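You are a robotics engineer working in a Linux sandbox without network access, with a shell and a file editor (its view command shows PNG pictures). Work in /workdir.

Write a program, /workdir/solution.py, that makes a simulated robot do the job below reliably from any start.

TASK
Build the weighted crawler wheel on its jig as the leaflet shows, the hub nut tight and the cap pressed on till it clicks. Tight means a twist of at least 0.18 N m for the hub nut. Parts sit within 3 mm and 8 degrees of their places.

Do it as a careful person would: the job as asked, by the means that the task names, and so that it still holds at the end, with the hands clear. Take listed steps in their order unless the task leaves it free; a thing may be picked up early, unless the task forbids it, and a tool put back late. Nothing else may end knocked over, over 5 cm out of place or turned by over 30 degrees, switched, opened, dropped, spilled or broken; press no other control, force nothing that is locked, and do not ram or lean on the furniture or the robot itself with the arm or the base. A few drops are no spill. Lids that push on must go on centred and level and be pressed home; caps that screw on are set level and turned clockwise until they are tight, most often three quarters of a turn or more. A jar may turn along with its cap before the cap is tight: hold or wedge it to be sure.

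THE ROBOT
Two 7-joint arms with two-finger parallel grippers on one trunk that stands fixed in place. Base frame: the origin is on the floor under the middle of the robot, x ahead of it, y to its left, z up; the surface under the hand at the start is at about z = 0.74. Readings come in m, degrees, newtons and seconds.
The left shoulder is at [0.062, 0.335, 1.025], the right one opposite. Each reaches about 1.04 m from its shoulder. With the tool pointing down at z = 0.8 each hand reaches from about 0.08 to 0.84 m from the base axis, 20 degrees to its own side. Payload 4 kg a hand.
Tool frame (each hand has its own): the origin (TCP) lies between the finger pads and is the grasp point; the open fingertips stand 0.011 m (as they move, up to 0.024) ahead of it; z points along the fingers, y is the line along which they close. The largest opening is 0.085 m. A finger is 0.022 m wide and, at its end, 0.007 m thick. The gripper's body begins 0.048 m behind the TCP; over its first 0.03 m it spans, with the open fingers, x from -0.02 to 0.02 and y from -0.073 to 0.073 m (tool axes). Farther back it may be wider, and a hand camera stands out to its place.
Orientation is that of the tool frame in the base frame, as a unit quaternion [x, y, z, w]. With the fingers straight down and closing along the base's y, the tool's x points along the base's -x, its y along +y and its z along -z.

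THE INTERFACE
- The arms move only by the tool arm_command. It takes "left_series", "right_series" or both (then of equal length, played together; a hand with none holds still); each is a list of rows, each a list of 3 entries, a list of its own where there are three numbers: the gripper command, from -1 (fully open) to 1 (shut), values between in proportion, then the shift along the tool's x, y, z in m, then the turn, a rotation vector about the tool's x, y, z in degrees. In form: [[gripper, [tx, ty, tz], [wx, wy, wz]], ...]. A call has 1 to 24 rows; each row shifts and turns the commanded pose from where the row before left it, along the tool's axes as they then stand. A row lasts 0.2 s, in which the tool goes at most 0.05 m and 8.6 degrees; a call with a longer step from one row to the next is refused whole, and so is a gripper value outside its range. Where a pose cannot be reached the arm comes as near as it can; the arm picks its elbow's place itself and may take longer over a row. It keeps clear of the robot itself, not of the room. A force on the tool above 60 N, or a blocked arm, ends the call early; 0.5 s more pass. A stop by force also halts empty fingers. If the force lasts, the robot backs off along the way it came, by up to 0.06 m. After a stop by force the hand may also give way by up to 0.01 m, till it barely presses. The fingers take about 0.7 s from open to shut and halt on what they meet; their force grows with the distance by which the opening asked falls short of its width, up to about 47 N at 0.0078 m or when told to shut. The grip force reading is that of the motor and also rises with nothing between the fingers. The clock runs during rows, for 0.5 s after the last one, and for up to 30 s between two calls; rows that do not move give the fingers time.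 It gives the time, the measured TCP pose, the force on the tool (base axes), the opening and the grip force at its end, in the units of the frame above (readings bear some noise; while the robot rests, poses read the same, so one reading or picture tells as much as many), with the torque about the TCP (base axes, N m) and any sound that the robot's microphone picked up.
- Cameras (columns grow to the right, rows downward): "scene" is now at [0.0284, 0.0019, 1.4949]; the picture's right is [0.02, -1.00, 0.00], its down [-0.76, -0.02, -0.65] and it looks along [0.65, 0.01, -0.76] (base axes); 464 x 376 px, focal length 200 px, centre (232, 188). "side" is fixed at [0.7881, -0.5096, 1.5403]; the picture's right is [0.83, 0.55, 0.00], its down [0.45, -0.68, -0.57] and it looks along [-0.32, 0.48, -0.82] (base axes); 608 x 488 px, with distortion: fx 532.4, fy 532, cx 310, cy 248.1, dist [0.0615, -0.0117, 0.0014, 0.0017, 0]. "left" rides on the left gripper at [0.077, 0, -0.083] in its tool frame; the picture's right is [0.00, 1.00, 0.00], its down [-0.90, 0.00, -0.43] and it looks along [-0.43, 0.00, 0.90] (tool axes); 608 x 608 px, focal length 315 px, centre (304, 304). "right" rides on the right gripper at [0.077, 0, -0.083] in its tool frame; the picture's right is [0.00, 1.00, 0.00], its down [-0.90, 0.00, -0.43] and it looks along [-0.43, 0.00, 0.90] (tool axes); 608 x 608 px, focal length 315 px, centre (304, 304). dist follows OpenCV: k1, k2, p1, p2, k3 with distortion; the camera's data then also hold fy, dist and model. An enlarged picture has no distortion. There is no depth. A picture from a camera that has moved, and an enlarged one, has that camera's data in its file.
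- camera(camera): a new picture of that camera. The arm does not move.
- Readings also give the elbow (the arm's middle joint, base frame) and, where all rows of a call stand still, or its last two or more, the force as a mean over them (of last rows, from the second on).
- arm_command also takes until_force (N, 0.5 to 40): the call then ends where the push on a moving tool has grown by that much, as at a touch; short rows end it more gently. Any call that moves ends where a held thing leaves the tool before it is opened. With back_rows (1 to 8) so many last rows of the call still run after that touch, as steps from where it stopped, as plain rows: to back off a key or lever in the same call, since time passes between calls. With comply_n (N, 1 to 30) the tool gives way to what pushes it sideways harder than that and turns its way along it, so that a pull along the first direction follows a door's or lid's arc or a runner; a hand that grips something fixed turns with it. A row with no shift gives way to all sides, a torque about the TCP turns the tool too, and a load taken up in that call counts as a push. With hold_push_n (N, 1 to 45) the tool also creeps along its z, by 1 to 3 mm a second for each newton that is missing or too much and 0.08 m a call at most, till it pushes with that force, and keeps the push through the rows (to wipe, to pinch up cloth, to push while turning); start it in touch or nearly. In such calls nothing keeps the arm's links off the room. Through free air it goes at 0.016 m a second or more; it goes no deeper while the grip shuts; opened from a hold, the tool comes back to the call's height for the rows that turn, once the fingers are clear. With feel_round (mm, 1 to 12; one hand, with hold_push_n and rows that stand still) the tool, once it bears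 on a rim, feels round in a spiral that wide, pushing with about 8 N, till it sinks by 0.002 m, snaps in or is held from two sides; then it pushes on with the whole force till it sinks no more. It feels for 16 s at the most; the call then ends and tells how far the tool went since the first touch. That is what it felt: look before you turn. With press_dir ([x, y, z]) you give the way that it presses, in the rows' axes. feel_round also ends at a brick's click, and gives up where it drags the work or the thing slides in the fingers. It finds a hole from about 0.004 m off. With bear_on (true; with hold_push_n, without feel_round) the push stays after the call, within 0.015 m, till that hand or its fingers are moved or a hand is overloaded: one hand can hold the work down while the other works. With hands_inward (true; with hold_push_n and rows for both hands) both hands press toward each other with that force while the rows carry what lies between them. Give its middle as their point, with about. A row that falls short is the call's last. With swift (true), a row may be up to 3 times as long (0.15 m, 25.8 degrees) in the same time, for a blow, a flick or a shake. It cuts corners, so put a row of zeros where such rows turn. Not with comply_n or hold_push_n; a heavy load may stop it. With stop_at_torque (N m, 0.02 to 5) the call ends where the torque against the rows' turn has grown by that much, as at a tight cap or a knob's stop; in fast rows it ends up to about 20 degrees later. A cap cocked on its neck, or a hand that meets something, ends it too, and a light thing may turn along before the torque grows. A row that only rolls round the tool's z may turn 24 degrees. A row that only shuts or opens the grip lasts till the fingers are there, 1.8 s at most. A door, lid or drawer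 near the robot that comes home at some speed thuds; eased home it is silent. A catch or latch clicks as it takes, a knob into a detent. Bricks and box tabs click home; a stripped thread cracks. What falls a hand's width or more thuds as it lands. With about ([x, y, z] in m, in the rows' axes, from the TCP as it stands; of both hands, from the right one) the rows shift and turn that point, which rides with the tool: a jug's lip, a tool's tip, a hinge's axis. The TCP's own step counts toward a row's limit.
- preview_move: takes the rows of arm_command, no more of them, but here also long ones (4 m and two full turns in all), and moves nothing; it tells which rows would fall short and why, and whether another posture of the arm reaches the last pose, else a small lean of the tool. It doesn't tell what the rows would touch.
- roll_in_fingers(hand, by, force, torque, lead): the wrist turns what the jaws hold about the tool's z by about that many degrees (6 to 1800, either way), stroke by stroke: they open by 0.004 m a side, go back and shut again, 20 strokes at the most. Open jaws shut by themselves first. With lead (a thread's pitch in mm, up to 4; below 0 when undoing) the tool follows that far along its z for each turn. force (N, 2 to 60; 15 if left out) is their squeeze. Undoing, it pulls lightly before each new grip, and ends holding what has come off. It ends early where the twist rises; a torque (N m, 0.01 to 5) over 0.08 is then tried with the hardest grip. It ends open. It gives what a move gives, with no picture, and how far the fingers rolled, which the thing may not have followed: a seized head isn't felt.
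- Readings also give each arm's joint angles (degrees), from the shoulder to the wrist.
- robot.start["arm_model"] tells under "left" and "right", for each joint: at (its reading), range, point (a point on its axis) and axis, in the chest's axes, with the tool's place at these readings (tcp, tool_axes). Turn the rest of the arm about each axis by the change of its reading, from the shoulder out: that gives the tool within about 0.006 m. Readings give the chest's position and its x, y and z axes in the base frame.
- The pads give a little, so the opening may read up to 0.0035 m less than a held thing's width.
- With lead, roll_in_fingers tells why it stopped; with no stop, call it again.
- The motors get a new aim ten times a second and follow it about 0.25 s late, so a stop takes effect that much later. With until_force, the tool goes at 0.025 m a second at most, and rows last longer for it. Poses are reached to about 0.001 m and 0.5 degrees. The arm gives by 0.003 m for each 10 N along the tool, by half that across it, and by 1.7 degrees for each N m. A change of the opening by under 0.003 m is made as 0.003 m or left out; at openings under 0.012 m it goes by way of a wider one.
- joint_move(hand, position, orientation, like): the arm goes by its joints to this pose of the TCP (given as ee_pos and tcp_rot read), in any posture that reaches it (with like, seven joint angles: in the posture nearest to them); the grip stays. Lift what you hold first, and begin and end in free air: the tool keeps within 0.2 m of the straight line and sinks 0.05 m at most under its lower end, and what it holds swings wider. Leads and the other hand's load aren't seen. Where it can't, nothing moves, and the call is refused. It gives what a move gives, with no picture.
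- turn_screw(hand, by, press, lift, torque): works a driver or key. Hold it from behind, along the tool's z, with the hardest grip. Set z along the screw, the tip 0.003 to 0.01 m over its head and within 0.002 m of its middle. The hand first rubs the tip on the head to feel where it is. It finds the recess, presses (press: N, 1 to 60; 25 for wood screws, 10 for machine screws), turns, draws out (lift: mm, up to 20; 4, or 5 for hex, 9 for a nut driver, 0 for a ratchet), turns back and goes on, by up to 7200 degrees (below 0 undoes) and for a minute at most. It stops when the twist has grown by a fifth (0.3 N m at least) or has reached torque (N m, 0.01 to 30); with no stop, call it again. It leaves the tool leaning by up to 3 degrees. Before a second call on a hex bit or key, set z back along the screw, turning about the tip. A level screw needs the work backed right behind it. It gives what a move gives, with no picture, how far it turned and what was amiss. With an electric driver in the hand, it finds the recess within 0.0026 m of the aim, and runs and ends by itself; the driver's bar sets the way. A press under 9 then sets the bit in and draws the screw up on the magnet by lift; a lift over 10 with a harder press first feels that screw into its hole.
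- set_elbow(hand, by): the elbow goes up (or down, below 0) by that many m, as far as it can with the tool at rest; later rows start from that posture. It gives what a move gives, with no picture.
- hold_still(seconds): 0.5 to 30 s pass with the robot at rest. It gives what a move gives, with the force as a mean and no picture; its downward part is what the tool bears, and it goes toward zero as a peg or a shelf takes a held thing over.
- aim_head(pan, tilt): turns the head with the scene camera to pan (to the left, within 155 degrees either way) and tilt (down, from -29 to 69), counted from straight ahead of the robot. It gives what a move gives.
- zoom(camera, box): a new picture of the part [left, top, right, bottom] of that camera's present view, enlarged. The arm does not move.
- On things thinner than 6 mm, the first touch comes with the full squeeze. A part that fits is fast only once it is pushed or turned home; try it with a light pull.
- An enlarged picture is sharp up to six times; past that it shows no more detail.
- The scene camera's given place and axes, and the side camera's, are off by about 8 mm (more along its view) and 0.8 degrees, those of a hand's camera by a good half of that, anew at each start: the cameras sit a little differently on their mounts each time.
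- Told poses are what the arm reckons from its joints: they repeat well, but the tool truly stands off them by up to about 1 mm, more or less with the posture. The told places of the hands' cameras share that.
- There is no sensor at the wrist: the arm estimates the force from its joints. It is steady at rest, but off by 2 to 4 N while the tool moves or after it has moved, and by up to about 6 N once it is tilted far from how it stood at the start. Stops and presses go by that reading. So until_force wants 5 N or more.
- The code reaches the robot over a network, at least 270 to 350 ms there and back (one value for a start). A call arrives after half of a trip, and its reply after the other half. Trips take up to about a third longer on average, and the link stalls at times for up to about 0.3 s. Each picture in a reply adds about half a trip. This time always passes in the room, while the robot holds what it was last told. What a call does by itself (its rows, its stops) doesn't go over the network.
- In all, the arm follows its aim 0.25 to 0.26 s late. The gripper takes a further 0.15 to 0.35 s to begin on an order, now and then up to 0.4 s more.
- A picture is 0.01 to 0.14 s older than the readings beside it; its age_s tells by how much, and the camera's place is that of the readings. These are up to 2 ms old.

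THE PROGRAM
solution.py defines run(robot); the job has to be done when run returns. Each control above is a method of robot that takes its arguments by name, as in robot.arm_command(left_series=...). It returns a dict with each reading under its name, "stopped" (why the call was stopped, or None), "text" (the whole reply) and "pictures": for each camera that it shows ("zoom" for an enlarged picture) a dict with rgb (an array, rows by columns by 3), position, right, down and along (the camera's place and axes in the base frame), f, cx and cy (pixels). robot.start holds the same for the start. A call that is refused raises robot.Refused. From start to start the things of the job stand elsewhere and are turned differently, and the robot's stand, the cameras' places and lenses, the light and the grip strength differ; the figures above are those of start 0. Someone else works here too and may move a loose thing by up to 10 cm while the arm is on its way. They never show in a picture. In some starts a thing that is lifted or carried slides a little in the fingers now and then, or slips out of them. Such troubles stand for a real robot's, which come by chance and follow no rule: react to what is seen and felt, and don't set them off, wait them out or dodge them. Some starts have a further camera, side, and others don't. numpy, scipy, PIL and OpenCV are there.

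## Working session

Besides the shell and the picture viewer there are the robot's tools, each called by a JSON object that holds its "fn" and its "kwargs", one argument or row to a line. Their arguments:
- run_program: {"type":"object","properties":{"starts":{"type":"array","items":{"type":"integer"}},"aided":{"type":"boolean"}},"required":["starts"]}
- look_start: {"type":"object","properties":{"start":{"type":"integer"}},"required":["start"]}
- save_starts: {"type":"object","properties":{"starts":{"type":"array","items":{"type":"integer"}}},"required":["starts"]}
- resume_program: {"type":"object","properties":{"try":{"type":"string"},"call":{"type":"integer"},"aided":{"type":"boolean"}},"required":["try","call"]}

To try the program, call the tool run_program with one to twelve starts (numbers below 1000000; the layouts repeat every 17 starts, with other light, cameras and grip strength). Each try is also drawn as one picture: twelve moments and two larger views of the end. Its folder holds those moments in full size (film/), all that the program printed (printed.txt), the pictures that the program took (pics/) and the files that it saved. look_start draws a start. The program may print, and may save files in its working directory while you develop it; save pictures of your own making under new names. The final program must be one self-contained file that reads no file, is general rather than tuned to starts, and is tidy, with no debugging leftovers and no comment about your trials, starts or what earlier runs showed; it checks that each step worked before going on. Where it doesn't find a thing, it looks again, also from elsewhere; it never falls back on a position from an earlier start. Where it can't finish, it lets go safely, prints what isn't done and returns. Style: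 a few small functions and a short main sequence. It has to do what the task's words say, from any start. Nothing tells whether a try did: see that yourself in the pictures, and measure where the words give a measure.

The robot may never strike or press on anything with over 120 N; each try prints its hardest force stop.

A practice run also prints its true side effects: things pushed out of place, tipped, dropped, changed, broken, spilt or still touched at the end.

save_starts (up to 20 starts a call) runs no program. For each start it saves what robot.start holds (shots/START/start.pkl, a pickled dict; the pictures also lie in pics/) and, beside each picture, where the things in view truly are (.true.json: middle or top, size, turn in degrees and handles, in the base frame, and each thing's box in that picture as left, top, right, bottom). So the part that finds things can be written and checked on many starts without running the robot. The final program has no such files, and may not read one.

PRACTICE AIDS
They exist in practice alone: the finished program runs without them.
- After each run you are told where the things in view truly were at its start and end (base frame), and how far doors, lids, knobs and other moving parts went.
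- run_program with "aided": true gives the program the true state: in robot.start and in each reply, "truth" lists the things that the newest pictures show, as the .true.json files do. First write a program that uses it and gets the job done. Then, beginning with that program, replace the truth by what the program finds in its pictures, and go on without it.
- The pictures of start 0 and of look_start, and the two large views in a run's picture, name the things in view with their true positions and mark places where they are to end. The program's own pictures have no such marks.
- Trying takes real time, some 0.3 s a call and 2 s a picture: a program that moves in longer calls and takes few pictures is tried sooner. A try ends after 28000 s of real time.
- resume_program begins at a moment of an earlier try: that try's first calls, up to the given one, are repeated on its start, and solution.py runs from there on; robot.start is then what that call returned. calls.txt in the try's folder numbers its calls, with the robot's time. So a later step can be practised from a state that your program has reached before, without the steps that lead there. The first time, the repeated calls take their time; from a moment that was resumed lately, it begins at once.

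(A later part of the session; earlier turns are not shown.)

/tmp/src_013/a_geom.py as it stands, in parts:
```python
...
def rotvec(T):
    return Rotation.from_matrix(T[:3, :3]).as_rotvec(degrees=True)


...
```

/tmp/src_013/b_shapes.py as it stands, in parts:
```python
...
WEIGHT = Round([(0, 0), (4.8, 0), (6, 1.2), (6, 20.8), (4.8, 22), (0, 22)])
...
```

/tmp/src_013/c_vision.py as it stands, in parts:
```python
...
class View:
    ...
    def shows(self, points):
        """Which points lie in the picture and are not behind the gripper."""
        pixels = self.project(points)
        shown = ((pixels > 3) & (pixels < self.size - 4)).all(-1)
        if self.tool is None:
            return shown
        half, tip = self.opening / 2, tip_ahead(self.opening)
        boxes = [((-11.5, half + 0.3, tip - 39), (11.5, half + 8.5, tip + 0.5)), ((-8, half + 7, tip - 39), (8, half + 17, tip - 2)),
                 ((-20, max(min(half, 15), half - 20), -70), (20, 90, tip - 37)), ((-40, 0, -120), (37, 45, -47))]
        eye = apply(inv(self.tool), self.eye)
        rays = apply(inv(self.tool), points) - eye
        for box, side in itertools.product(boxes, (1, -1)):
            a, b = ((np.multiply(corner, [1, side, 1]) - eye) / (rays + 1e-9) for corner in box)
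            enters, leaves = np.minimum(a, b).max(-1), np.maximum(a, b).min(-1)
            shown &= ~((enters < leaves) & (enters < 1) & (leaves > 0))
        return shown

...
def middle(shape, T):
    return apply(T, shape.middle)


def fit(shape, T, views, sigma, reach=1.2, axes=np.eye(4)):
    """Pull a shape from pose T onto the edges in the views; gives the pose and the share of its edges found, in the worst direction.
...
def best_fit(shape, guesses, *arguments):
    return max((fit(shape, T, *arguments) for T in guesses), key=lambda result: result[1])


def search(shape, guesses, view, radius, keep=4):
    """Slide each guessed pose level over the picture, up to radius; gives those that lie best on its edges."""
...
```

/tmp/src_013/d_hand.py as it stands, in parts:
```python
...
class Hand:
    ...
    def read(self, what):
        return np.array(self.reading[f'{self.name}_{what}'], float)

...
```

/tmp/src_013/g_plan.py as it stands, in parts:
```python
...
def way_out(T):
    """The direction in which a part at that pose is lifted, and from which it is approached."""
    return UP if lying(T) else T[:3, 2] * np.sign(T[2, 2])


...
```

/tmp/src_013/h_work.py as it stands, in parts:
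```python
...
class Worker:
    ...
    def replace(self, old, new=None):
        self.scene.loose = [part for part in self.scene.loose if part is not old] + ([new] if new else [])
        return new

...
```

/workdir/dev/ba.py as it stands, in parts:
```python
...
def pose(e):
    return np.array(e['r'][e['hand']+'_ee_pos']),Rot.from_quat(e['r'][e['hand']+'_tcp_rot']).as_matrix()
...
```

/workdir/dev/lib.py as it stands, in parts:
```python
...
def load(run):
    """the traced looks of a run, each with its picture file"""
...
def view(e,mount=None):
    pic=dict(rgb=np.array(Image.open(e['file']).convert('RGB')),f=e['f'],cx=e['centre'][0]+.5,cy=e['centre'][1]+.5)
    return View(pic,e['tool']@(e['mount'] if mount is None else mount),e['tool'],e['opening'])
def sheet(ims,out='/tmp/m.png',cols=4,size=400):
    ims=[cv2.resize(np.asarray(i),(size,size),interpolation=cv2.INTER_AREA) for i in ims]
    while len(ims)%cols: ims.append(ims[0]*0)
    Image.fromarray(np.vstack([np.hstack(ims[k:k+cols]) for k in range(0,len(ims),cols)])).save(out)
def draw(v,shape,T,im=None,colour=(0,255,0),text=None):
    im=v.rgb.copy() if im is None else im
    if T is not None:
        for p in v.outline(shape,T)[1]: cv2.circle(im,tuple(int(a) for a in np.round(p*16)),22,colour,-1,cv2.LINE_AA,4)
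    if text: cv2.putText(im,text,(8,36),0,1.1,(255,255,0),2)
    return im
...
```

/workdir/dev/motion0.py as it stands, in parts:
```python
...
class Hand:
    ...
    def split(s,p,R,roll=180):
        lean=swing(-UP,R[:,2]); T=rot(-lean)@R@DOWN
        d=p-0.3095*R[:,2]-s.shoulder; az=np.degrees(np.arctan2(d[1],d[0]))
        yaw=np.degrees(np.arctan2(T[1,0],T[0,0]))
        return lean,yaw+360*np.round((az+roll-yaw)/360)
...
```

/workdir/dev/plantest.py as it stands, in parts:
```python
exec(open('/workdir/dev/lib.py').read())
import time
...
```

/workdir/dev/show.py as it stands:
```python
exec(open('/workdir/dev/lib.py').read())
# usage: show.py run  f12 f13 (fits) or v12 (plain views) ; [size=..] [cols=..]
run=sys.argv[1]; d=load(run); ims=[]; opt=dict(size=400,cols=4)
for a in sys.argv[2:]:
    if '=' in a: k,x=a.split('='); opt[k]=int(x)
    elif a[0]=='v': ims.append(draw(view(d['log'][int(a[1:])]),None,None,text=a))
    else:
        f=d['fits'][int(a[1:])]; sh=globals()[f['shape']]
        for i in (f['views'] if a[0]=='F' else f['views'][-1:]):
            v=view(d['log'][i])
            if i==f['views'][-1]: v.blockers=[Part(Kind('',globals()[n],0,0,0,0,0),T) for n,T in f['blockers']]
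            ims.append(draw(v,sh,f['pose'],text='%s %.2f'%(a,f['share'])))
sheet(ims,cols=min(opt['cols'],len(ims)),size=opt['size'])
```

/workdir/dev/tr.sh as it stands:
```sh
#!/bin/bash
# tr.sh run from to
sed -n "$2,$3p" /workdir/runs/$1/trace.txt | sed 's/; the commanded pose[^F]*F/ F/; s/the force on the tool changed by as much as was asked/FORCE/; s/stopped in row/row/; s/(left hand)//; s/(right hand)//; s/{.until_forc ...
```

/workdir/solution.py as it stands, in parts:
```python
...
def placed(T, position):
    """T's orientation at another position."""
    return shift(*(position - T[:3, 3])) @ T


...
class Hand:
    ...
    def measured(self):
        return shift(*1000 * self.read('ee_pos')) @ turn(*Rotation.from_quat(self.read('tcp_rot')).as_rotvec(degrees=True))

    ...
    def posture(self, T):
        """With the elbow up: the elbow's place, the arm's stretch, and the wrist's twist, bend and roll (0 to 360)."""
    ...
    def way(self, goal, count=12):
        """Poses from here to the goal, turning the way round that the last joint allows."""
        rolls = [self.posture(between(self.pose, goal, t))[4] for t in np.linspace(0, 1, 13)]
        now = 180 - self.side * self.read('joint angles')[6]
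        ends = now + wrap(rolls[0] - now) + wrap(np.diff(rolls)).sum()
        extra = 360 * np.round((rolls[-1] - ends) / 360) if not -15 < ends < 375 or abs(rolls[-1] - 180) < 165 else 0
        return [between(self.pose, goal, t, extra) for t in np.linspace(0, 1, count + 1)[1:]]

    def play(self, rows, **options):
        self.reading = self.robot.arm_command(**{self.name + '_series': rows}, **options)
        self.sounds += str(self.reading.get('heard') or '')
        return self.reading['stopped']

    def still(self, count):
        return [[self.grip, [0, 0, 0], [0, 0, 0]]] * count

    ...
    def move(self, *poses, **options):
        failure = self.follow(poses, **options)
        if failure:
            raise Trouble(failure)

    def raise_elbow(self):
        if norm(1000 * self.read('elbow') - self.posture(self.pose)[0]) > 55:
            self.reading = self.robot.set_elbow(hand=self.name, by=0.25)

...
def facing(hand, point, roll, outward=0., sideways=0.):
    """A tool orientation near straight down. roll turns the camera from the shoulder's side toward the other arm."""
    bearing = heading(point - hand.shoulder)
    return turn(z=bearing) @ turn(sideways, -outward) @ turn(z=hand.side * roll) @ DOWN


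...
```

```bash
cd /workdir && cat > /tmp/t10.py <<'E'
exec(open('/workdir/dev/lib.py').read())
import re
num=lambda s:np.array([float(x) for x in s.split()])
for run in sys.argv[1:]:
    run=os.path.basename(run); d=load(run); L=d['log']; lines=open(f'/workdir/runs/{run}/trace.txt').read().split('\n')
    for i,l in enumerate(lines):
        if l.startswith('PICK'):
            held=num(re.search(r'held \[(.*?)\]',l).group(1))
            m=re.search(r'fit#(\d+) pick',lines[i+2])
            if not m or 'TROUBLE' in lines[i+3]: continue
            f=d['fits'][int(m.group(1))]; e=L[f['views'][-1]]; R=e['tool'][:3,:3]
            p1,p2=[num(re.search(r' p \[(.*?)\]',lines[i+k]).group(1)) for k in (3,4)]
            plan=f['pose'][:3,3]-R@held; hover=f['T'][:3,3]-R@held+60*way_out(f['T'])
            print(run[-2:],l[5:17],e['hand'][0],l[l.index('lean'):l.index('held')],re.search(r'stretch (\d+)',l).group(1),'hover err',(e['tool'][:3,3]-hover).round(1),'grasp err',(p1-plan).round(1),(p2-plan).round(1),'j',e['joints'].round().astype(int))
E
python3 /tmp/t10.py runs/013_start36 runs/013_start37 runs/013_start29 | tr -s ' '
```

```text
36 inner rim le l lean 0/0/0 547 hover err [-0.1 0.3 -0.8] grasp err [ 0.7 -0.1 0.1] [ 0.8 -0.1 0.3] j [ 13 43 -12 82 10 56 109]
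36 brass weight l lean 0/0/0 538 hover err [-0.1 -0.1 0.1] grasp err [-0.1 -0.1 -0.1] [ 0.2 0.1 -0.8] j [ 35 42 12 85 -10 53 -20]
36 brass weight l lean 0/0/0 590 hover err [-0.2 0.1 0.3] grasp err [-0.1 -0.7 -0. ] [ 0.1 -0.8 0.4] j [33 48 4 72 -3 61 61]
36 brass weight l lean 8/8/8 686 hover err [0.2 0.4 0.2] grasp err [ 0.3 -0.1 -0.6] [ 0.4 -0.2 -0.2] j [38 63 -3 39 -3 73 52]
36 brass weight l lean 16/16/16 671 hover err [-0.3 0.9 0.4] grasp err [-1.5 -0.2 -3.1] [-1. 0.1 -2.2] j [18 61 13 47 -9 57 -9]
36 brass weight l lean 16/16/16 681 hover err [-0.2 -0. -0.4] grasp err [-1. 0.4 -3.6] [-0.8 0.4 -3.1] j [ 21 64 17 41 -8 62 -27]
36 lock ring le l lean 0/0/0 555 hover err [-0.4 0.3 -0.1] grasp err [ 0. -0.9 -0.3] [ 0.2 -0.9 0.2] j [ 0 46 -16 81 14 55 100]
36 tyre left t= l lean 0/0/0 698 hover err [ 0.6 -0.7 0.8] grasp err [-0.3 -0.4 -0.8] [-0.1 -0.5 -0.4] j [ 12 66 35 32 -31 87 -115]
36 outer rim le l lean 8/8/8 704 hover err [-0.3 -0.2 -0. ] grasp err [-1.7 0.7 -3.5] [-1.5 0.7 -3.1] j [ 31 67 11 31 -9 74 -10]
36 hub washer l l lean 0/1/0 656 hover err [ 0.7 -0.2 0.3] grasp err [-0.3 -0.7 -0.7] [-0.1 -0.7 -0.3] j [32 58 -6 51 6 71 98]
36 hub nut left l lean 8/9/8 699 hover err [0. 0. 0.3] grasp err [-1.3 0.9 -3.3] [-1.3 0.5 -2.7] j [ 25 67 23 33 -17 75 -28]
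36 hub cap righ r lean 8/8/8 698 hover err [0.1 0.5 0.4] grasp err [-0.5 -0.9 -0.1] [-0.4 -0.9 0.2] j [ 28 67 29 34 -19 80 -74]
37 inner rim le l lean 0/0/0 522 hover err [-0.1 -0.2 -0.5] grasp err [-1.1 -1.1 -0.6] [-1. -1.1 -0.4] j [ 23 40 18 89 -15 54 0]
37 brass weight l lean 0/0/0 686 hover err [ 0.2 0.3 -0.2] grasp err [-1.3 0.8 -0.5] [-1.1 1. -1.1] j [44 63 8 40 -7 78 6]
37 brass weight l lean 0/0/0 675 hover err [ 0.4 -0.1 0.4] grasp err [ 0.4 -0.9 -0.2] [-0.2 -0.2 0.3] j [20 60 2 44 -1 75 72]
37 brass weight r lean 0/0/0 601 hover err [ 0.1 0.9 -0.1] grasp err [-0.5 -0.6 -0.7] [-0.4 -0.6 -0.4] j [ 29 50 14 69 -13 63 1]
37 brass weight l lean 0/0/0 505 hover err [-0.3 -0.1 0. ] grasp err [-0.5 -0.8 0.1] [-0.6 -0.7 -0.1] j [ 39 39 14 93 -12 50 -20]
37 lock ring le l lean 16/13/16 439 hover err [ 0.4 -0.5 0.1] grasp err [-0.4 -0.4 -0. ] [-0.3 -0.5 0.4] j [ 19 34 13 108 9 41 45]
37 tyre left t= l lean 0/0/0 586 hover err [ 1. -0.2 -0.2] grasp err [-1.1 -0.2 -0.7] [-1. -0.3 -0.3] j [ 1 46 -6 72 5 62 128]
37 outer rim le l lean 0/0/0 676 hover err [0.7 0.6 0.3] grasp err [ 0.1 -1.3 0.1] [-0.2 -1.3 0.5] j [29 61 -4 44 3 74 88]
37 hub washer r r lean 32/9/32 692 hover err [0.2 0.8 0.6] grasp err [-0.2 0.4 0.8] [-0.2 -0.6 0.4] j [ 19 72 13 22 -19 80 -1]
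37 hub washer r r lean 8/8/8 684 hover err [-0.1 -0.1 0.2] grasp err [-1. -1.2 -3. ] [-1.1 -0.8 -2.2] j [ 30 63 17 41 -13 69 -19]
37 hub nut left l lean 0/0/0 591 hover err [ 0.1 -0.6 -0.5] grasp err [-0.3 -0.6 -0.6] [-0.3 -0.6 -0.2] j [ 35 49 -6 72 6 58 108]
37 hub nut left l lean 0/0/0 590 hover err [ 1. -0.7 -0.5] grasp err [-1.1 -0.3 -0.2] [-1.1 -0.2 -0.1] j [ 29 50 -12 72 11 60 108]
37 hub cap left l lean 8/8/8 691 hover err [-0.1 0.8 -0.1] grasp err [-1.4 1.4 -2.2] [-1.4 1.3 -1.8] j [19 64 -1 38 -6 73 57]
29 inner rim le l lean 8/2/8 447 hover err [ 0.4 -0.1 0.1] grasp err [-0.3 0.8 -0.3] [-0.3 0.7 -0.1] j [ 43 32 20 106 -16 46 -16]
29 brass weight l lean 0/0/0 621 hover err [ 0.3 -0.4 -0.4] grasp err [-0.4 -0.1 -0.2] [-0.3 0. 0. ] j [ 29 52 15 63 -13 66 -14]
29 brass weight l lean 0/0/0 705 hover err [-0.4 -0.4 0.5] grasp err [-2.2 0.2 -3.2] [-2. 0.2 -2.9] j [24 67 -2 31 2 82 35]
29 brass weight l lean 0/0/0 606 hover err [ 0.5 0.2 -0.3] grasp err [-0.4 -0.3 0. ] [-0.3 -0.2 0.2] j [31 50 -9 67 8 63 65]
29 brass weight l lean 0/0/0 650 hover err [-0. -0.6 -0.3] grasp err [-0.5 0.8 0.3] [-0.4 0.7 0.6] j [20 56 6 54 -6 70 46]
29 lock ring le l lean 16/12/16 404 hover err [0.2 0.2 0.4] grasp err [-0.5 -0.3 -0.3] [-0.4 -0.4 -0. ] j [ 19 31 13 115 6 41 33]
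29 tyre left t= l lean 0/0/0 549 hover err [-0.3 -0.6 -0.2] grasp err [-0.3 0.7 -0.7] [-0.3 0.8 -0.4] j [ 20 42 23 82 -17 59 -39]
29 outer rim le l lean 0/0/0 692 hover err [ 0. -0.9 -0.7] grasp err [ 0.9 -0.1 1. ] [ 0.9 -0.3 1.5] j [ 41 65 29 39 -27 80 -82]
29 hub washer l l lean 0/0/0 578 hover err [ 0.5 -0.2 0. ] grasp err [-0.7 1. -0.2] [-0.5 1. 0.2] j [12 48 -6 75 6 58 85]
29 hub nut left l lean 0/1/0 656 hover err [ 0.5 0.1 -0.2] grasp err [-0.5 1.1 0. ] [-0.4 1.2 0.4] j [ 30 58 19 53 -17 71 31]
29 hub cap left l lean 8/8/8 591 hover err [ 0.2 0. -0.3] grasp err [-0.8 0.3 -0.4] [ 0.3 -0.2 0.1] j [40 49 10 72 -1 64 57]
```

```bash
cd /workdir && ls runs/013_start40 | head; sed -n 520,530p runs/013_start40/calls.txt | cut -c1-250; grep -rhi "short\|reach" runs/0*/printed.txt runs/0*/trace.txt runs/0*/calls.txt | cut -c1-260 | sed 's/[0-9.]\+/N/g' | sort | uniq -c | sort -rn | head; dev/tr.sh 013_start40 362 445 170 | grep -v "best_fit\|grip 85"
```

```text
calls.txt
film
film.png
log.pkl
pics
printed.txt
solution.py
trace.txt
520 1245.5 s arm_command
521 1250.2 s arm_command
522 1251.7 s set_elbow
523 1252.0 s zoom
524 1252.6 s zoom
525 1254.4 s arm_command
526 1254.8 s zoom
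527 1256.3 s arm_command
528 1258.2 s arm_command
529 1259.7 s arm_command
530 1260.0 s zoom
     28 !! TROUBLE the left hand fell short
     23 !! TROUBLE the right hand fell short
     16 Trying again: the right hand fell short
     14 Trying again: the left hand fell shortN
      5 Trying again: the left hand fell short
      1 Trying again: the right hand fell shortN
      1 TROUBLE the right hand fell short
      1 <run_path>NTrouble: the left hand fell short
 [r t=1143] grip 5.0 F [-0.5 -1.8 -0.2] p [546.1 168.6 771.9] w 14.0
 fit#216 check_load CAP v[146] share 0.57 at [650.19 -69.99 790.91] tilt 0.9 d [ 0.21 -0.24 0.04] r [ 0.46 -0.09 -0.46]
 LOAD [ 0.21 -0.24 0.04] [ 0.46 -0.09 -0.46] true-est [0.09 0.21 1.2 ]
 [r t=1158] uf9 F [-2.3 -0.1 2.9] p [633.1 -65.3 771.1] w 14.0
 GAP -0.9 
 [r t=1159] grip 20.0 F [-1.5 -2. 4. ] p [633. -65.9 771.2] w 20.0
!! TROUBLE the hub cap is not where it was
 fit#220 examine CAP v[150, 151] share 0.04 at [616.85 58.4 827. ] tilt 1.5 d [ 0.17 0.3 -0.81] r [-1.33 0.68 0. ]
PICK hub cap right t=1233 cost 4.7 lean 0/0/0 held [ 0. -0. 29.48] stretch 648/690 roll 201/55 goal [ 0. 0. 63.]
 [r t=1236] grip 26.0 F [-1.1 -0.5 -0.4] p [658.5 -55.7 853. ] w 25.5
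 fit#227 pick CAP v[162, 163] share 0.94 at [650.02 -69.37 752.34] tilt 0.1 d [ 0.07 -0.18 -0.2 ] r [ 0.05 0.02 -0. ]
 [r t=1242] uf12 F [-1.6 -0.6 -0.9] p [649.9 -69.6 775.2] w 25.5
 [r t=1244] grip 5.0 F [-1.7 -0.6 -0.9] p [650.1 -69.6 775.7] w 14.0
 fit#228 check_load CAP v[164] share 0.50 at [615.4 55.63 864.89] tilt 0.1 d [-0.17 0.23 -0.09] r [-0.04 0.23 0. ]
 LOAD [-0.17 0.23 -0.09] [-0.04 0.23 0. ] true-est [ 0.63 0.4 -0.11]
 fit#232 check_load CAP v[166] share 0.48 at [615.14 52. 842.49] tilt 0.4 d [-0.06 0. -0. ] r [-0.03 -0.46 -0. ]
 LOAD [-0.06 0. -0. ] [-0.03 -0.46 -0. ] true-est [-0.01 0.14 0.49]
 [r t=1258] uf9 F [-2.7 -2.6 5.9] p [615.4 51.3 852.7] w 14.0
 GAP 4.6 JAM
 fit#233 check_load CAP v[167] share 0.40 at [614.62 52.27 829.43] tilt 0.2 d [ 0.01 -0. -0.03] r [ 0.07 -0.2 0. ]
 LOAD [ 0.01 -0. -0.03] [ 0.07 -0.2 0. ] true-est [ 0.3 -0.36 0.43]
 [r t=1264] uf9 row 5 : FORCE F [-1.5 -1.1 -1.5] p [615.2 50.6 852.6] w 14.0
 GAP 4.5 JAM
 fit#234 check_load CAP v[168] share 0.41 at [614.97 52.05 834.7 ] tilt 0.3 d [-0.01 -0. -0.01] r [ 0.02 -0.16 0. ]
 LOAD [-0.01 -0. -0.01] [ 0.02 -0.16 0. ] true-est [ 0.04 -0.02 0.7 ]
 [r t=1269] uf9 F [-1.8 -1.5 7. ] p [615.8 51.8 852.7] w 14.0
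 GAP 4.6 JAM
 fit#235 check_load CAP v[169] share 0.44 at [614.46 53.82 829.39] tilt 0.3 d [ 0.02 -0. -0.02] r [ 0.04 -0.03 0. ]
 LOAD [ 0.02 -0. -0.02] [ 0.04 -0.03 0. ] true-est [ 0.85 -0.49 0.4 ]
 [r t=1274] uf9 F [-2.2 -4. 5.1] p [616.7 52. 852.7] w 14.0
 GAP 4.6 JAM
 fit#236 check_load CAP v[170] share 0.40 at [615.77 52.81 829.37] tilt 0.2 d [ 0.01 0.01 -0.03] r [-0.07 -0.12 -0. ]
 LOAD [ 0.01 0.01 -0.03] [-0.07 -0.12 -0. ] true-est [ 0.82 -0.17 0.38]
 [r t=1279] uf9 row 5 : FORCE F [-1. -0.9 0.2] p [614.4 51.7 852.8] w 14.0
 GAP 4.8 JAM
 fit#237 check_load CAP v[171] share 0.43 at [614.76 52.55 835.08] tilt 0.2 d [-0.02 -0. -0. ] r [ 0. -0.2 -0. ]
 LOAD [-0.02 -0. -0. ] [ 0. -0.2 -0. ] true-est [ 0.56 -0.2 0.09]
 [r t=1285] uf9 row 5 : FORCE F [-0.4 -1.3 0. ] p [614.6 50.3 852.6] w 14.0
 GAP 4.6 JAM
 fit#238 check_load CAP v[172] share 0.42 at [615.07 51.11 834.63] tilt 0.3 d [-0. 0. -0.01] r [ 0.01 -0.16 0. ]
 LOAD [-0. 0. -0.01] [ 0.01 -0.16 0. ] true-est [1.1 0.15 0.64]
 [r t=1290] uf9 F [-0.9 -1.9 7.4] p [615.9 52.9 852.7] w 14.0
 GAP 4.7 JAM
!! TROUBLE the right hand fell short
 fit#239 check_load CAP v[174] share 0.54 at [649.34 -70.04 783.35] tilt 0.1 d [0.01 0. 0.04] r [-0.04 0.25 -0. ]
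 LOAD [0.01 0. 0.04] [-0.04 0.25 -0. ] true-est [-0.93 0.44 0.33]
 [r t=1301] uf9 F [-0.2 -0.7 4.1] p [650.8 -70. 775.8] w 14.0
 GAP 0.1 
 [r t=1302] grip 20.0 F [-0.3 -0.3 -1.6] p [650.3 -70.3 773.5] w 19.5
 fit#243 examine CAP v[176, 177] share 0.03 at [615.83 52.63 826.84] tilt 1.3 d [-0.12 -0.01 -0.88] r [ 0.96 0.87 -0.03]
PICK hub cap right t=1328 cost 4.7 lean 0/0/0 held [ 0. -0. 29.48] stretch 649/690 roll 201/55 goal [ 0. 0. 63.]
 [r t=1331] grip 26.0 F [-1.3 0.2 -2.7] p [660.1 -55.4 853.8] w 26.0
 fit#250 pick CAP v[180, 181] share 0.94 at [651. -69.53 752.26] tilt 0.2 d [ 0.18 -0.01 -0.11] r [ 0.09 0.03 -0. ]
 [r t=1337] uf12 F [-1.7 -1.7 0. ] p [650.4 -70. 775.8] w 26.0
 [r t=1338] grip 5.0 F [-1.7 -1.8 0.1] p [650.5 -69.9 776.1] w 14.0
 fit#251 check_load CAP v[182] share 0.62 at [615.17 54.65 864.16] tilt 1.1 d [0.46 0.08 0.13] r [ 1.01 0.07 -0. ]
 LOAD [0.46 0.08 0.13] [ 1.01 0.07 -0. ] true-est [0.65 0.18 0.16]
```

```bash
cd /workdir && grep "fit#2\(29\|30\|31\|52\|53\|54\) " runs/013_start40/trace.txt | cut -c1-170; python3 dev/show.py 013_start40 f229 f230 f231 f253 size=400 cols=4; grep -h "STUD" runs/013_*/trace.txt | awk '{print $6}' | sort -n | awk '{printf "%s ",$1}'
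```

```text
   fit#229 best_fit STUD v[165] share 0.28 at [615.34  55.82 814.73] tilt 0.0 d [0.08 0.48 0.  ] r [-0.  0.  0.]
   fit#230 best_fit STUD v[165] share 0.25 at [615.03  52.22 814.72] tilt 0.0 d [0.11 0.18 0.  ] r [-0.  0.  0.]
   fit#231 best_fit STUD v[165] share 0.43 at [614.99  52.01 814.72] tilt 0.0 d [ 0.08 -0.03  0.  ] r [0. 0. 0.]
   fit#252 best_fit STUD v[183] share 0.29 at [615.44  55.87 814.73] tilt 0.0 d [0.18 0.53 0.  ] r [-0. -0.  0.]
   fit#253 best_fit STUD v[183] share 0.55 at [615.45  56.17 814.72] tilt 0.0 d [-0.14  0.09 -0.  ] r [-0. -0.  0.]
   fit#254 best_fit STUD v[183] share 0.53 at [615.45  56.17 814.72] tilt 0.0 d [-0.14  0.09 -0.  ] r [-0. -0.  0.]
0.10 0.17 0.21 0.21 0.24 0.25 0.26 0.28 0.29 0.32 0.32 0.35 0.42 0.43 0.44 0.53 0.55 0.58 0.58 0.58 0.62 0.62 0.62 0.65 0.65 0.65 0.66 0.68 0.69 0.69 0.70 0.70 0.70 0.70 0.70 0.71 0.71 0.73 0.74 0.74 0.74 0.75 0.75 0.75 0.75 0.76 0.76 0.76 0.77 0.77 0.77 0.77 0.78 0.78 0.78 0.79 0.79 0.79 0.80 0.81 0.81 0.81 0.82 0.82 0.82 0.82 0.84 0.84 0.84 0.84 0.84 0.84 0.84 0.85 0.85 0.85 0.85 0.86 0.86 0.86 0.86 0.86 0.86 0.87 0.87 0.87 0.87 0.87 0.88 0.88 0.89 0.92 0.92 
```

View /tmp/m.png

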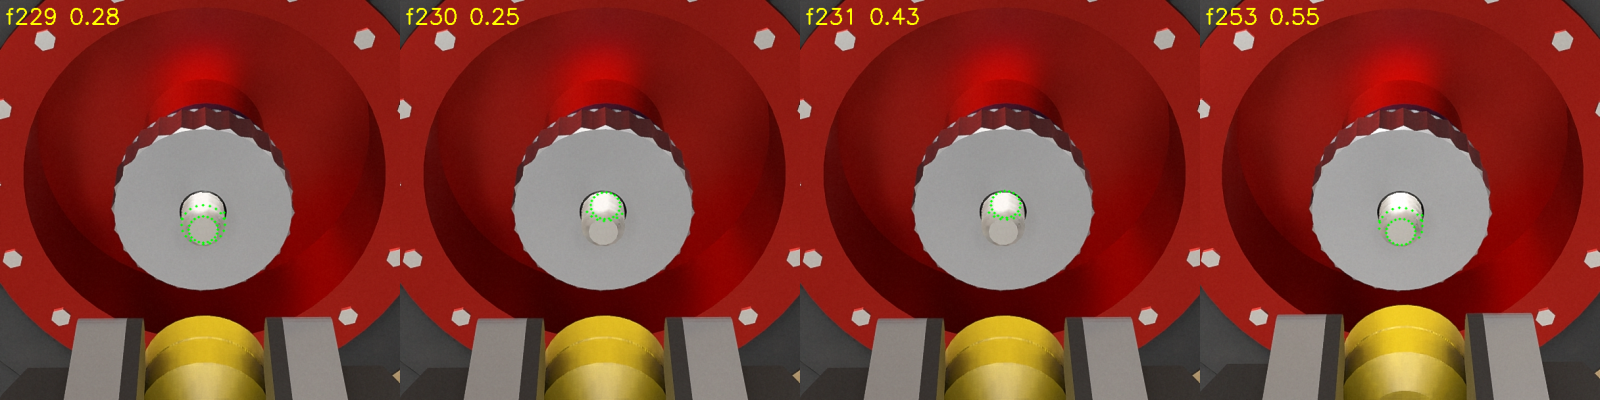

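```bash
cd /workdir && cat > /tmp/exp.py <<'E'

def run(robot):
    np.set_printoptions(precision=1, suppress=True)
    h = Hand(robot, 'left')
    P = lambda tag: print(tag, h.measured()[:3, 3], 't', h.reading['t'], [l for l in h.reading['text'].split('\n') if not l.startswith(('left_', 'right_', 'chest', 'head', 't:'))])
    spot = np.array([720., 170., 900.])
    h.move(*h.way(placed(facing(h, spot, 150), spot))); h.raise_elbow(); P('at %.0f' % h.posture(h.pose)[1])
    R = h.pose[:3, :3].T
    def go(v, n=1, rest=0): h.play([[-1, (R @ v / 1000).tolist(), [0, 0, 0]]] * n + h.still(rest))
    go([0, 0, -35.]); P('down 35'); h.play(h.still(1)); P('wait'); h.play(h.still(1)); P('wait')
    go([0, 0, 35.]); P('up 35'); h.play(h.still(2)); P('wait')
    go([30., 0, 0], 3, 2); P('out 90'); go([-30., 0, 0], 3, 2); P('back 90')
    go([30., 0, 0], 6, 2); P('out 180'); go([-30., 0, 0], 3, 2); P('back 90'); h.play(h.still(2)); P('wait')
    go([30., 0, 0], 4, 2); P('out 120'); h.reading = robot.set_elbow(hand='left', by=0.25); P('elbow'); go([-30., 0, 0], 3, 2); P('back 90')
E
cat src/*.py /tmp/exp.py > solution.py
```

```text
(no output)
```

{"fn": "run_program", "kwargs": {
  "starts": [36],
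  "aided": true
}}

```text
start 36: the program ran to its end; ended at 29 s after 15 calls; force stops 0; side effects: none; picture: runs/014_start36/film.png
truly, at the start (base frame, m): inner rim middle [0.567, 0.141, 0.779], turned -92.0 degrees; brass weight middle [0.798, 0.17, 0.751], turned 46.0 degrees; brass weight middle [0.593, -0.142, 0.757], turned 155.0 degrees; brass weight middle [0.561, 0.027, 0.757], turned 4.0 degrees; brass weight middle [0.532, 0.08, 0.751], turned 73.0 degrees; green lock ring middle [0.606, 0.246, 0.753], turned 146.0 degrees; crawler tyre middle [0.715, 0.26, 0.768], turned -90.0 degrees; outer rim middle [0.72, -0.015, 0.757], turned -90.0 degrees; hub washer middle [0.6, -0.035, 0.749], turned -132.0 degrees; hub nut middle [0.763, 0.116, 0.751], turned 14.0 degrees; hub cap middle [0.732, -0.12, 0.752], turned -154.0 degrees; folded club t-shirt middle [0.601, -0.278, 0.771], turned -89.0 degrees; folded club t-shirt middle [0.599, -0.286, 0.75], turned -91.0 degrees; caddy middle [0.582, 0.467, 0.757], turned -90.0 degrees; wheel jig middle [0.665, 0.105, 0.755], turned -90.0 degrees; wheel kit board middle [0.665, 0.105, 0.745], turned -90.0 degrees
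truly, at the end (base frame, m): inner rim middle [0.567, 0.141, 0.779], turned -92.0 degrees; brass weight middle [0.798, 0.17, 0.751], turned 46.0 degrees; brass weight middle [0.593, -0.142, 0.757], turned 155.0 degrees; brass weight middle [0.561, 0.027, 0.757], turned 4.0 degrees; brass weight middle [0.532, 0.08, 0.751], turned 73.0 degrees; green lock ring middle [0.606, 0.246, 0.753], turned 146.0 degrees; crawler tyre middle [0.715, 0.26, 0.768], turned -90.0 degrees; outer rim middle [0.72, -0.015, 0.757], turned -90.0 degrees; hub washer middle [0.6, -0.035, 0.749], turned -132.0 degrees; hub nut middle [0.763, 0.116, 0.751], turned 14.0 degrees; hub cap middle [0.732, -0.12, 0.752], turned -154.0 degrees; wheel jig middle [0.665, 0.105, 0.755], turned -90.0 degrees; wheel kit board middle [0.665, 0.105, 0.745], turned -90.0 degrees; transponder middle [0.715, 0.41, 0.748], turned -102.0 degrees; wheel leaflet middle [0.961, 0.103, 0.873], turned -79.0 degrees; thermometer middle [0.799, 0.41, 0.749], turned -84.0 degrees
at 704 [719.2 169.8 899.3] t 6.8 ["left joints allow a turn about the tool's z of: [160.0, -210.0]"]
down 35 [720.4 169.8 867.1] t 7.9 ["left joints allow a turn about the tool's z of: [160.0, -220.0]"]
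wait [719.4 170.1 864.3] t 9.0 ["left joints allow a turn about the tool's z of: [160.0, -220.0]"]
wait [719.4 170.1 864.3] t 10.1 ["left joints allow a turn about the tool's z of: [160.0, -220.0]"]
up 35 [719.3 170.6 898.5] t 11.1 ["left joints allow a turn about the tool's z of: [160.0, -210.0]"]
wait [719.5 170.6 898.7] t 12.4 ["left joints allow a turn about the tool's z of: [160.0, -210.0]"]
out 90 [755.1 170.5 898.8] t 14.2 ['left hand out of reach, approached as far as the arm can: row 2 (row 2: joint 4 at its end (1 is at the shoulder); short by 0.025 m and 0.0 degrees)', "left joints allow a turn about the tool's z of: [140.0, -200.0]"]
back 90 [664.6 170.6 898.8] t 16.7 ["left joints allow a turn about the tool's z of: [170.0, -220.0]"]
out 180 [756.2 171.3 898.2] t 19.3 ['left hand out of reach, approached as far as the arm can: row 4 (row 4: joint 4 at its end (1 is at the shoulder); short by 0.029 m and 0.0 degrees)', "left joints allow a turn about the tool's z of: [140.0, -200.0]"]
back 90 [666.1 170.5 898.1] t 21.7 ["left joints allow a turn about the tool's z of: [170.0, -220.0]"]
wait [666.2 170.5 897.9] t 23.0 ["left joints allow a turn about the tool's z of: [170.0, -220.0]"]
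out 120 [757.6 171.3 898.1] t 25.6 ['left hand out of reach, approached as far as the arm can: row 4 (row 4: joint 4 at its end (1 is at the shoulder); short by 0.029 m and 0.0 degrees)', "left joints allow a turn about the tool's z of: [140.0, -200.0]"]
elbow [757.6 171.3 898. ] t 26.8 ['left hand out of reach, approached as far as the arm can: row 1']
back 90 [667.5 170.9 897.4] t 29.2 ["left joints allow a turn about the tool's z of: [170.0, -220.0]"]
```

```bash
cd /workdir && for a in "013_start28 150 154" "013_start35 168 172" "013_start37 98 102" "013_start40 168 172"; do dev/tr.sh $a 170 | grep "check_load\|LOAD"; done
```

```text
 fit#122 check_load WEIGHT v[59] share 0.13 at [615.54 -26.77 816.15] tilt 1.1 d [-0.27 0.02 -0.07] r [-0.47 0.98 0. ]
 fit#123 check_load WEIGHT v[59] share 0.52 at [615.23 -26.29 816.8 ] tilt 0.3 d [ 0.59 -0.03 -0.72] r [ 0.21 -0.06 0. ]
 fit#124 check_load WEIGHT v[59] share 0.60 at [615.12 -24.64 814.9 ] tilt 1.1 d [ 1.27 0.08 -1.82] r [ 0.01 -1.15 0. ]
 LOAD SLID [-2.4 0.45 1.17] [ 0.01 -1.15 0. ] true-est [ 1.36 -0.88 -1.1 ]
 fit#123 check_load WEIGHT v[66] share 0.06 at [546.01 105.08 815.92] tilt 0.7 d [0.01 0.32 0. ] r [ 0.4 -0.17 -0. ]
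 fit#124 check_load WEIGHT v[66] share 0.56 at [545.46 105.5 813.21] tilt 0.6 d [ 0.39 -0.1 -0.28] r [-0.44 0.76 0.01]
 LOAD SLID [-0.53 -0.09 2.72] [-0.44 0.76 0.01] true-est [ 0.53 0.49 -2.79]
 fit#83 check_load WEIGHT v[39] share 0.25 at [633.54 107.76 815.1 ] tilt 0.9 d [ 0.17 -0.02 0.09] r [ 0.15 -0.97 0. ]
 fit#84 check_load WEIGHT v[39] share 0.58 at [634.52 108.18 815.4 ] tilt 0.2 d [ 0.27 -0.07 -0.21] r [-0.28 -0.13 -0. ]
 fit#85 check_load WEIGHT v[39] share 0.64 at [633.09 108.27 813.6 ] tilt 0.6 d [ 1.09 -0.14 -1.41] r [-0.36 -0.62 -0. ]
 LOAD SLID [-0.28 -0.53 1.59] [-0.36 -0.62 -0. ] true-est [ 1.92 1.27 -3.4 ]
 fit#124 check_load WEIGHT v[66] share 0.16 at [615.24 38.47 815.97] tilt 1.1 d [-0.22 0.09 -0.07] r [-0.01 1.21 0. ]
 fit#125 check_load WEIGHT v[66] share 0.58 at [614.9 40.48 817.24] tilt 1.7 d [ 1.15 0.05 -1.55] r [-0.74 -1.27 0.09]
 LOAD SLID [-2.39 0.47 -1.05] [-0.74 -1.27 0.09] true-est [ 2.35 -0.13 -1.1 ]
```

```bash
cd /workdir && cat > /tmp/t11.py <<'E'
exec(open('/workdir/dev/lib.py').read())
ims=[]
for run,a,b in (('013_start28',122,124),('013_start35',123,124),('013_start37',83,85),('013_start40',124,125)):
    d=load(run); v=view(d['log'][d['fits'][a]['views'][0]])
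    crop=lambda im:im[60:460,104:504]
    ims.append([crop(v.rgb),crop(draw(v,WEIGHT,d['fits'][a]['T'])),crop(draw(v,WEIGHT,d['fits'][b]['pose'],colour=(255,0,255)))])
sheet([r[k] for k in range(3) for r in ims],cols=4,size=400)
E
python3 /tmp/t11.py
```

```text
(no output)
```

View /tmp/m.png

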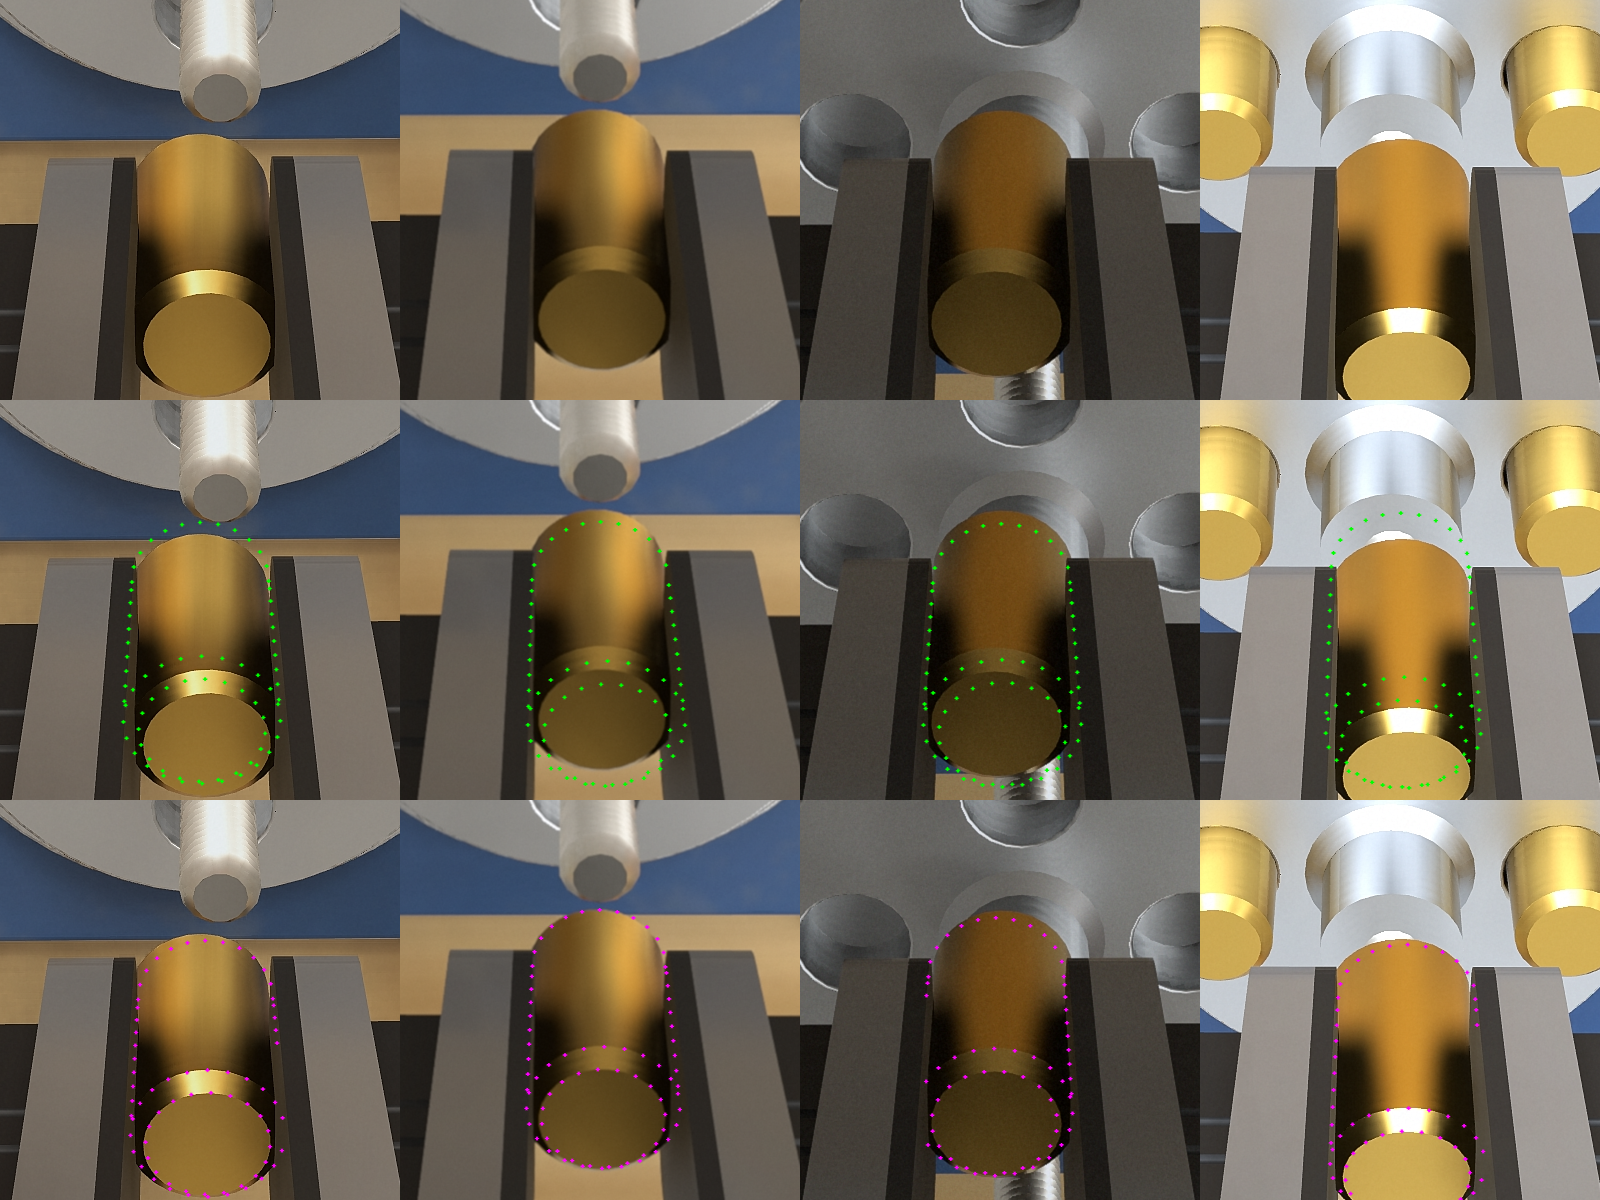

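```bash
cd /workdir && cat > /tmp/t12.py <<'E'
exec(open('/workdir/dev/lib.py').read())
import inspect as _i
src=open('/workdir/src/c_vision.py').read()
res={}
for margin in (0.3,-0.7):
    exec(src.replace('half + 0.3','half + %s'%margin))
    for run in sorted(glob.glob('/workdir/runs/013_*')):
        run=os.path.basename(run); d=load(run); L=d['log']; last=None
        for k,f in enumerate(d['fits']):
            if f['who']=='pick': last='pick'
            if f['who']=='check_load' and last=='pick':
                last=None; sh=globals()[f['shape']]; e=L[f['views'][0]]; v=view(e); R=e['tool'][:3,:3].T
                gs=search(sh,[f['T']],v,5,1)
                p,s=best_fit(sh,gs,[v],[2,.5,2,1,2,1],1,e['tool']); p,s=fit(sh,p,[v],[2,.5,2,1,2,1],0.5,e['tool'])
                dd=R@(middle(sh,p)-middle(sh,f['T'])); r=R@rotvec(p@inv(f['T']))
                res.setdefault(f['shape'],{}).setdefault((run[-2:],k),[]).append('%5.1f %5.1f r%5.1f s%.2f'%(dd[0],dd[2],r[1],s))
for sh in res:
    print(sh)
    for k,v in res[sh].items(): print('  ',k,' | '.join(v))
E
python3 /tmp/t12.py
```

```text
INNER
   ('28', 95)  -1.1   0.1 r  0.1 s0.69 |  -1.1   0.1 r  0.1 s0.70
   ('29', 70)  -1.3   1.0 r  0.1 s0.63 |  -1.3   1.0 r  0.1 s0.64
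   ('35', 70)  -0.5   0.9 r  0.5 s0.74 |  -0.5   0.9 r  0.5 s0.74
   ('36', 70)  -0.1   0.8 r -0.1 s0.75 |  -0.1   0.8 r -0.0 s0.78
   ('37', 70)   0.0  -0.3 r  0.8 s0.75 |   0.0  -0.3 r  0.8 s0.77
   ('40', 70)  -0.4  -0.1 r  1.3 s0.64 |  -0.3  -0.1 r  1.3 s0.65
WEIGHT
   ('28', 109)   0.2  -0.5 r  0.4 s0.83 |   0.2  -0.4 r  0.4 s0.89
   ('28', 122)  -0.6  -0.9 r -0.0 s0.65 |  -0.6  -0.9 r -0.0 s0.90
   ('28', 137)   0.9  -2.7 r  0.2 s0.89 |   0.9  -2.6 r  0.2 s0.94
   ('28', 152)  -0.3   0.2 r -0.1 s0.40 |  -0.3   0.2 r -0.2 s0.82
   ('29', 94)   0.2  -0.3 r  0.4 s0.65 |  -0.4   0.3 r -0.2 s0.85
   ('29', 107)   1.3  -2.8 r -0.1 s0.83 |   1.4  -3.0 r -0.2 s0.86
   ('29', 121)  -0.2   0.0 r  0.8 s0.62 |  -0.7   0.5 r  0.4 s0.84
   ('29', 134)   0.2   0.3 r -0.2 s0.76 |   0.2   0.4 r -0.2 s0.83
   ('35', 83)  -0.5   0.1 r  0.0 s0.47 |  -0.4  -0.0 r  0.0 s0.73
   ('35', 97)  -0.4  -0.1 r -0.2 s0.68 |  -0.5   0.1 r -0.2 s0.89
   ('35', 110)   0.6  -0.1 r  0.3 s0.84 |   0.3   0.2 r  0.2 s0.89
   ('35', 123)   1.5  -0.2 r -0.2 s0.55 |   0.3   1.5 r  0.2 s0.75
   ('36', 83)   0.1  -0.5 r -0.2 s0.40 |   0.2  -0.5 r -0.2 s0.83
   ('36', 96)  -0.3   0.1 r  0.1 s0.39 |  -0.3   0.1 r  0.1 s0.88
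   ('36', 109)   0.5  -0.1 r -0.1 s0.45 |   0.5  -0.1 r -0.1 s0.84
   ('36', 122)   2.2  -1.8 r  0.2 s0.42 |   2.2  -1.8 r  0.2 s0.89
   ('36', 150)  -1.1   1.4 r  0.6 s0.48 |   1.8  -2.9 r -0.2 s0.87
   ('37', 83)   1.2  -0.3 r -0.1 s0.56 |   2.0  -1.3 r  0.1 s0.83
   ('37', 104)   0.1  -0.2 r  0.1 s0.67 |   0.1  -0.2 r  0.1 s0.90
   ('37', 117)  -0.0  -0.0 r  0.1 s0.77 |   0.0  -0.1 r  0.1 s0.83
   ('37', 131)   0.1  -0.2 r  0.2 s0.59 |   0.1  -0.1 r  0.2 s0.89
   ('40', 83)  -0.0  -0.9 r  0.1 s0.79 |  -0.2  -0.7 r  0.2 s0.78
   ('40', 97)  -0.0  -0.5 r  0.0 s0.66 |   0.1  -0.6 r  0.0 s0.95
   ('40', 111)   0.4   0.2 r -0.1 s0.78 |   0.3   0.4 r -0.1 s0.91
   ('40', 124)  -1.3  -2.4 r -1.1 s0.67 |  -0.7  -3.0 r -0.5 s0.89
RING
   ('28', 167)  -0.4  -1.0 r -0.7 s0.82 |  -0.4  -1.0 r -0.7 s0.80
   ('29', 149)  -0.4  -0.7 r  0.1 s0.78 |  -0.4  -0.7 r  0.1 s0.77
   ('35', 137)  -0.4   0.6 r -0.0 s0.77 |  -0.4   0.5 r  0.0 s0.76
   ('36', 165)  -0.2   0.1 r  0.2 s0.84 |  -0.2   0.1 r  0.2 s0.84
   ('37', 144)   0.3   0.1 r -0.1 s0.78 |   0.3   0.1 r -0.0 s0.78
   ('40', 142)  -0.2  -0.9 r -0.1 s0.81 |  -0.2  -0.9 r -0.0 s0.79
TYRE
   ('28', 182)   0.3   1.0 r -0.2 s0.74 |   0.3   1.0 r -0.2 s0.75
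   ('29', 160)   0.6   0.3 r -0.2 s0.62 |   0.6   0.3 r -0.2 s0.63
   ('35', 150)  -0.2   0.5 r -0.1 s0.72 |  -0.2   0.5 r -0.1 s0.73
   ('36', 178)   1.0  -0.2 r -0.4 s0.75 |   1.0  -0.2 r -0.4 s0.74
   ('37', 157)   0.1   0.3 r -0.1 s0.70 |   0.1   0.3 r -0.1 s0.70
   ('40', 154)   0.6   0.1 r -0.6 s0.81 |   0.6   0.1 r -0.6 s0.82
OUTER
   ('28', 194)  -0.3   0.4 r -0.0 s0.89 |  -0.3   0.4 r -0.0 s0.89
   ('29', 173)  -0.5   1.7 r  0.2 s0.86 |  -0.5   1.7 r  0.1 s0.86
   ('35', 163)   0.6  -0.1 r  0.1 s0.85 |   0.6  -0.1 r  0.1 s0.89
   ('36', 188)   2.9  -2.7 r  0.2 s0.80 |   2.9  -2.7 r  0.2 s0.84
   ('37', 168)  -0.2   0.5 r -0.5 s0.80 |  -0.2   0.5 r -0.5 s0.81
   ('40', 167)   2.3  -2.5 r  0.2 s0.85 |   2.3  -2.6 r  0.2 s0.90
WASHER
   ('28', 204)  -0.3  -0.0 r -0.4 s0.76 |  -0.2  -0.1 r -0.3 s0.91
   ('29', 184)   0.3   0.6 r  0.2 s0.64 |   0.8  -0.0 r  0.8 s0.84
   ('35', 176)  -1.3  -1.7 r  0.4 s0.61 |  -1.3  -1.7 r  0.4 s0.89
   ('36', 199)   0.1  -0.3 r  0.7 s0.73 |   0.1  -0.3 r  0.7 s0.87
   ('37', 192)   1.4  -1.3 r  0.3 s0.72 |   1.5  -1.5 r  0.2 s0.88
   ('40', 178)   0.5   0.3 r  0.2 s0.72 |   0.6   0.2 r  0.3 s0.89
NUT
   ('28', 215)   0.7  -0.7 r  0.5 s0.73 |   0.8  -0.9 r  0.7 s0.84
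   ('29', 199)   0.4   0.4 r  0.1 s0.82 |   0.5   0.2 r  0.4 s0.90
   ('35', 188)  -0.3   0.0 r  0.7 s0.79 |  -0.1  -0.2 r  0.9 s0.89
   ('36', 212)   2.1  -2.7 r  0.4 s0.78 |   2.1  -2.7 r  0.5 s0.78
   ('37', 213)   0.0  -0.0 r  1.1 s0.70 |   0.2  -0.2 r  1.3 s0.90
   ('40', 192)  -0.3   0.3 r -0.1 s0.82 |  -0.2   0.2 r  0.0 s0.81
CAP
   ('28', 230)  -0.1  -0.8 r  0.6 s0.56 |  -0.1  -0.8 r  0.6 s0.91
   ('29', 215)  -0.5   0.2 r  0.5 s0.52 |  -0.6   0.3 r  0.4 s0.78
   ('35', 205)   0.7  -1.1 r  0.1 s0.73 |   0.6  -1.0 r  0.1 s0.90
   ('36', 228)  -0.4   0.5 r  0.0 s0.54 |  -0.4   0.4 r -0.0 s0.77
   ('37', 230)   3.0  -1.6 r  0.4 s0.72 |   3.0  -1.6 r  0.5 s0.90
   ('40', 207)   2.5  -2.5 r -1.2 s0.53 |   3.9  -4.5 r -1.8 s0.08
   ('40', 216)   2.7  -3.2 r  0.7 s0.62 |   2.5  -2.9 r  0.6 s0.01
   ('40', 228)  -0.0  -0.3 r  0.2 s0.48 |  -0.0  -0.3 r  0.2 s0.92
   ('40', 251)   0.7  -0.1 r  0.6 s0.50 |   0.7  -0.2 r  0.6 s0.90
```

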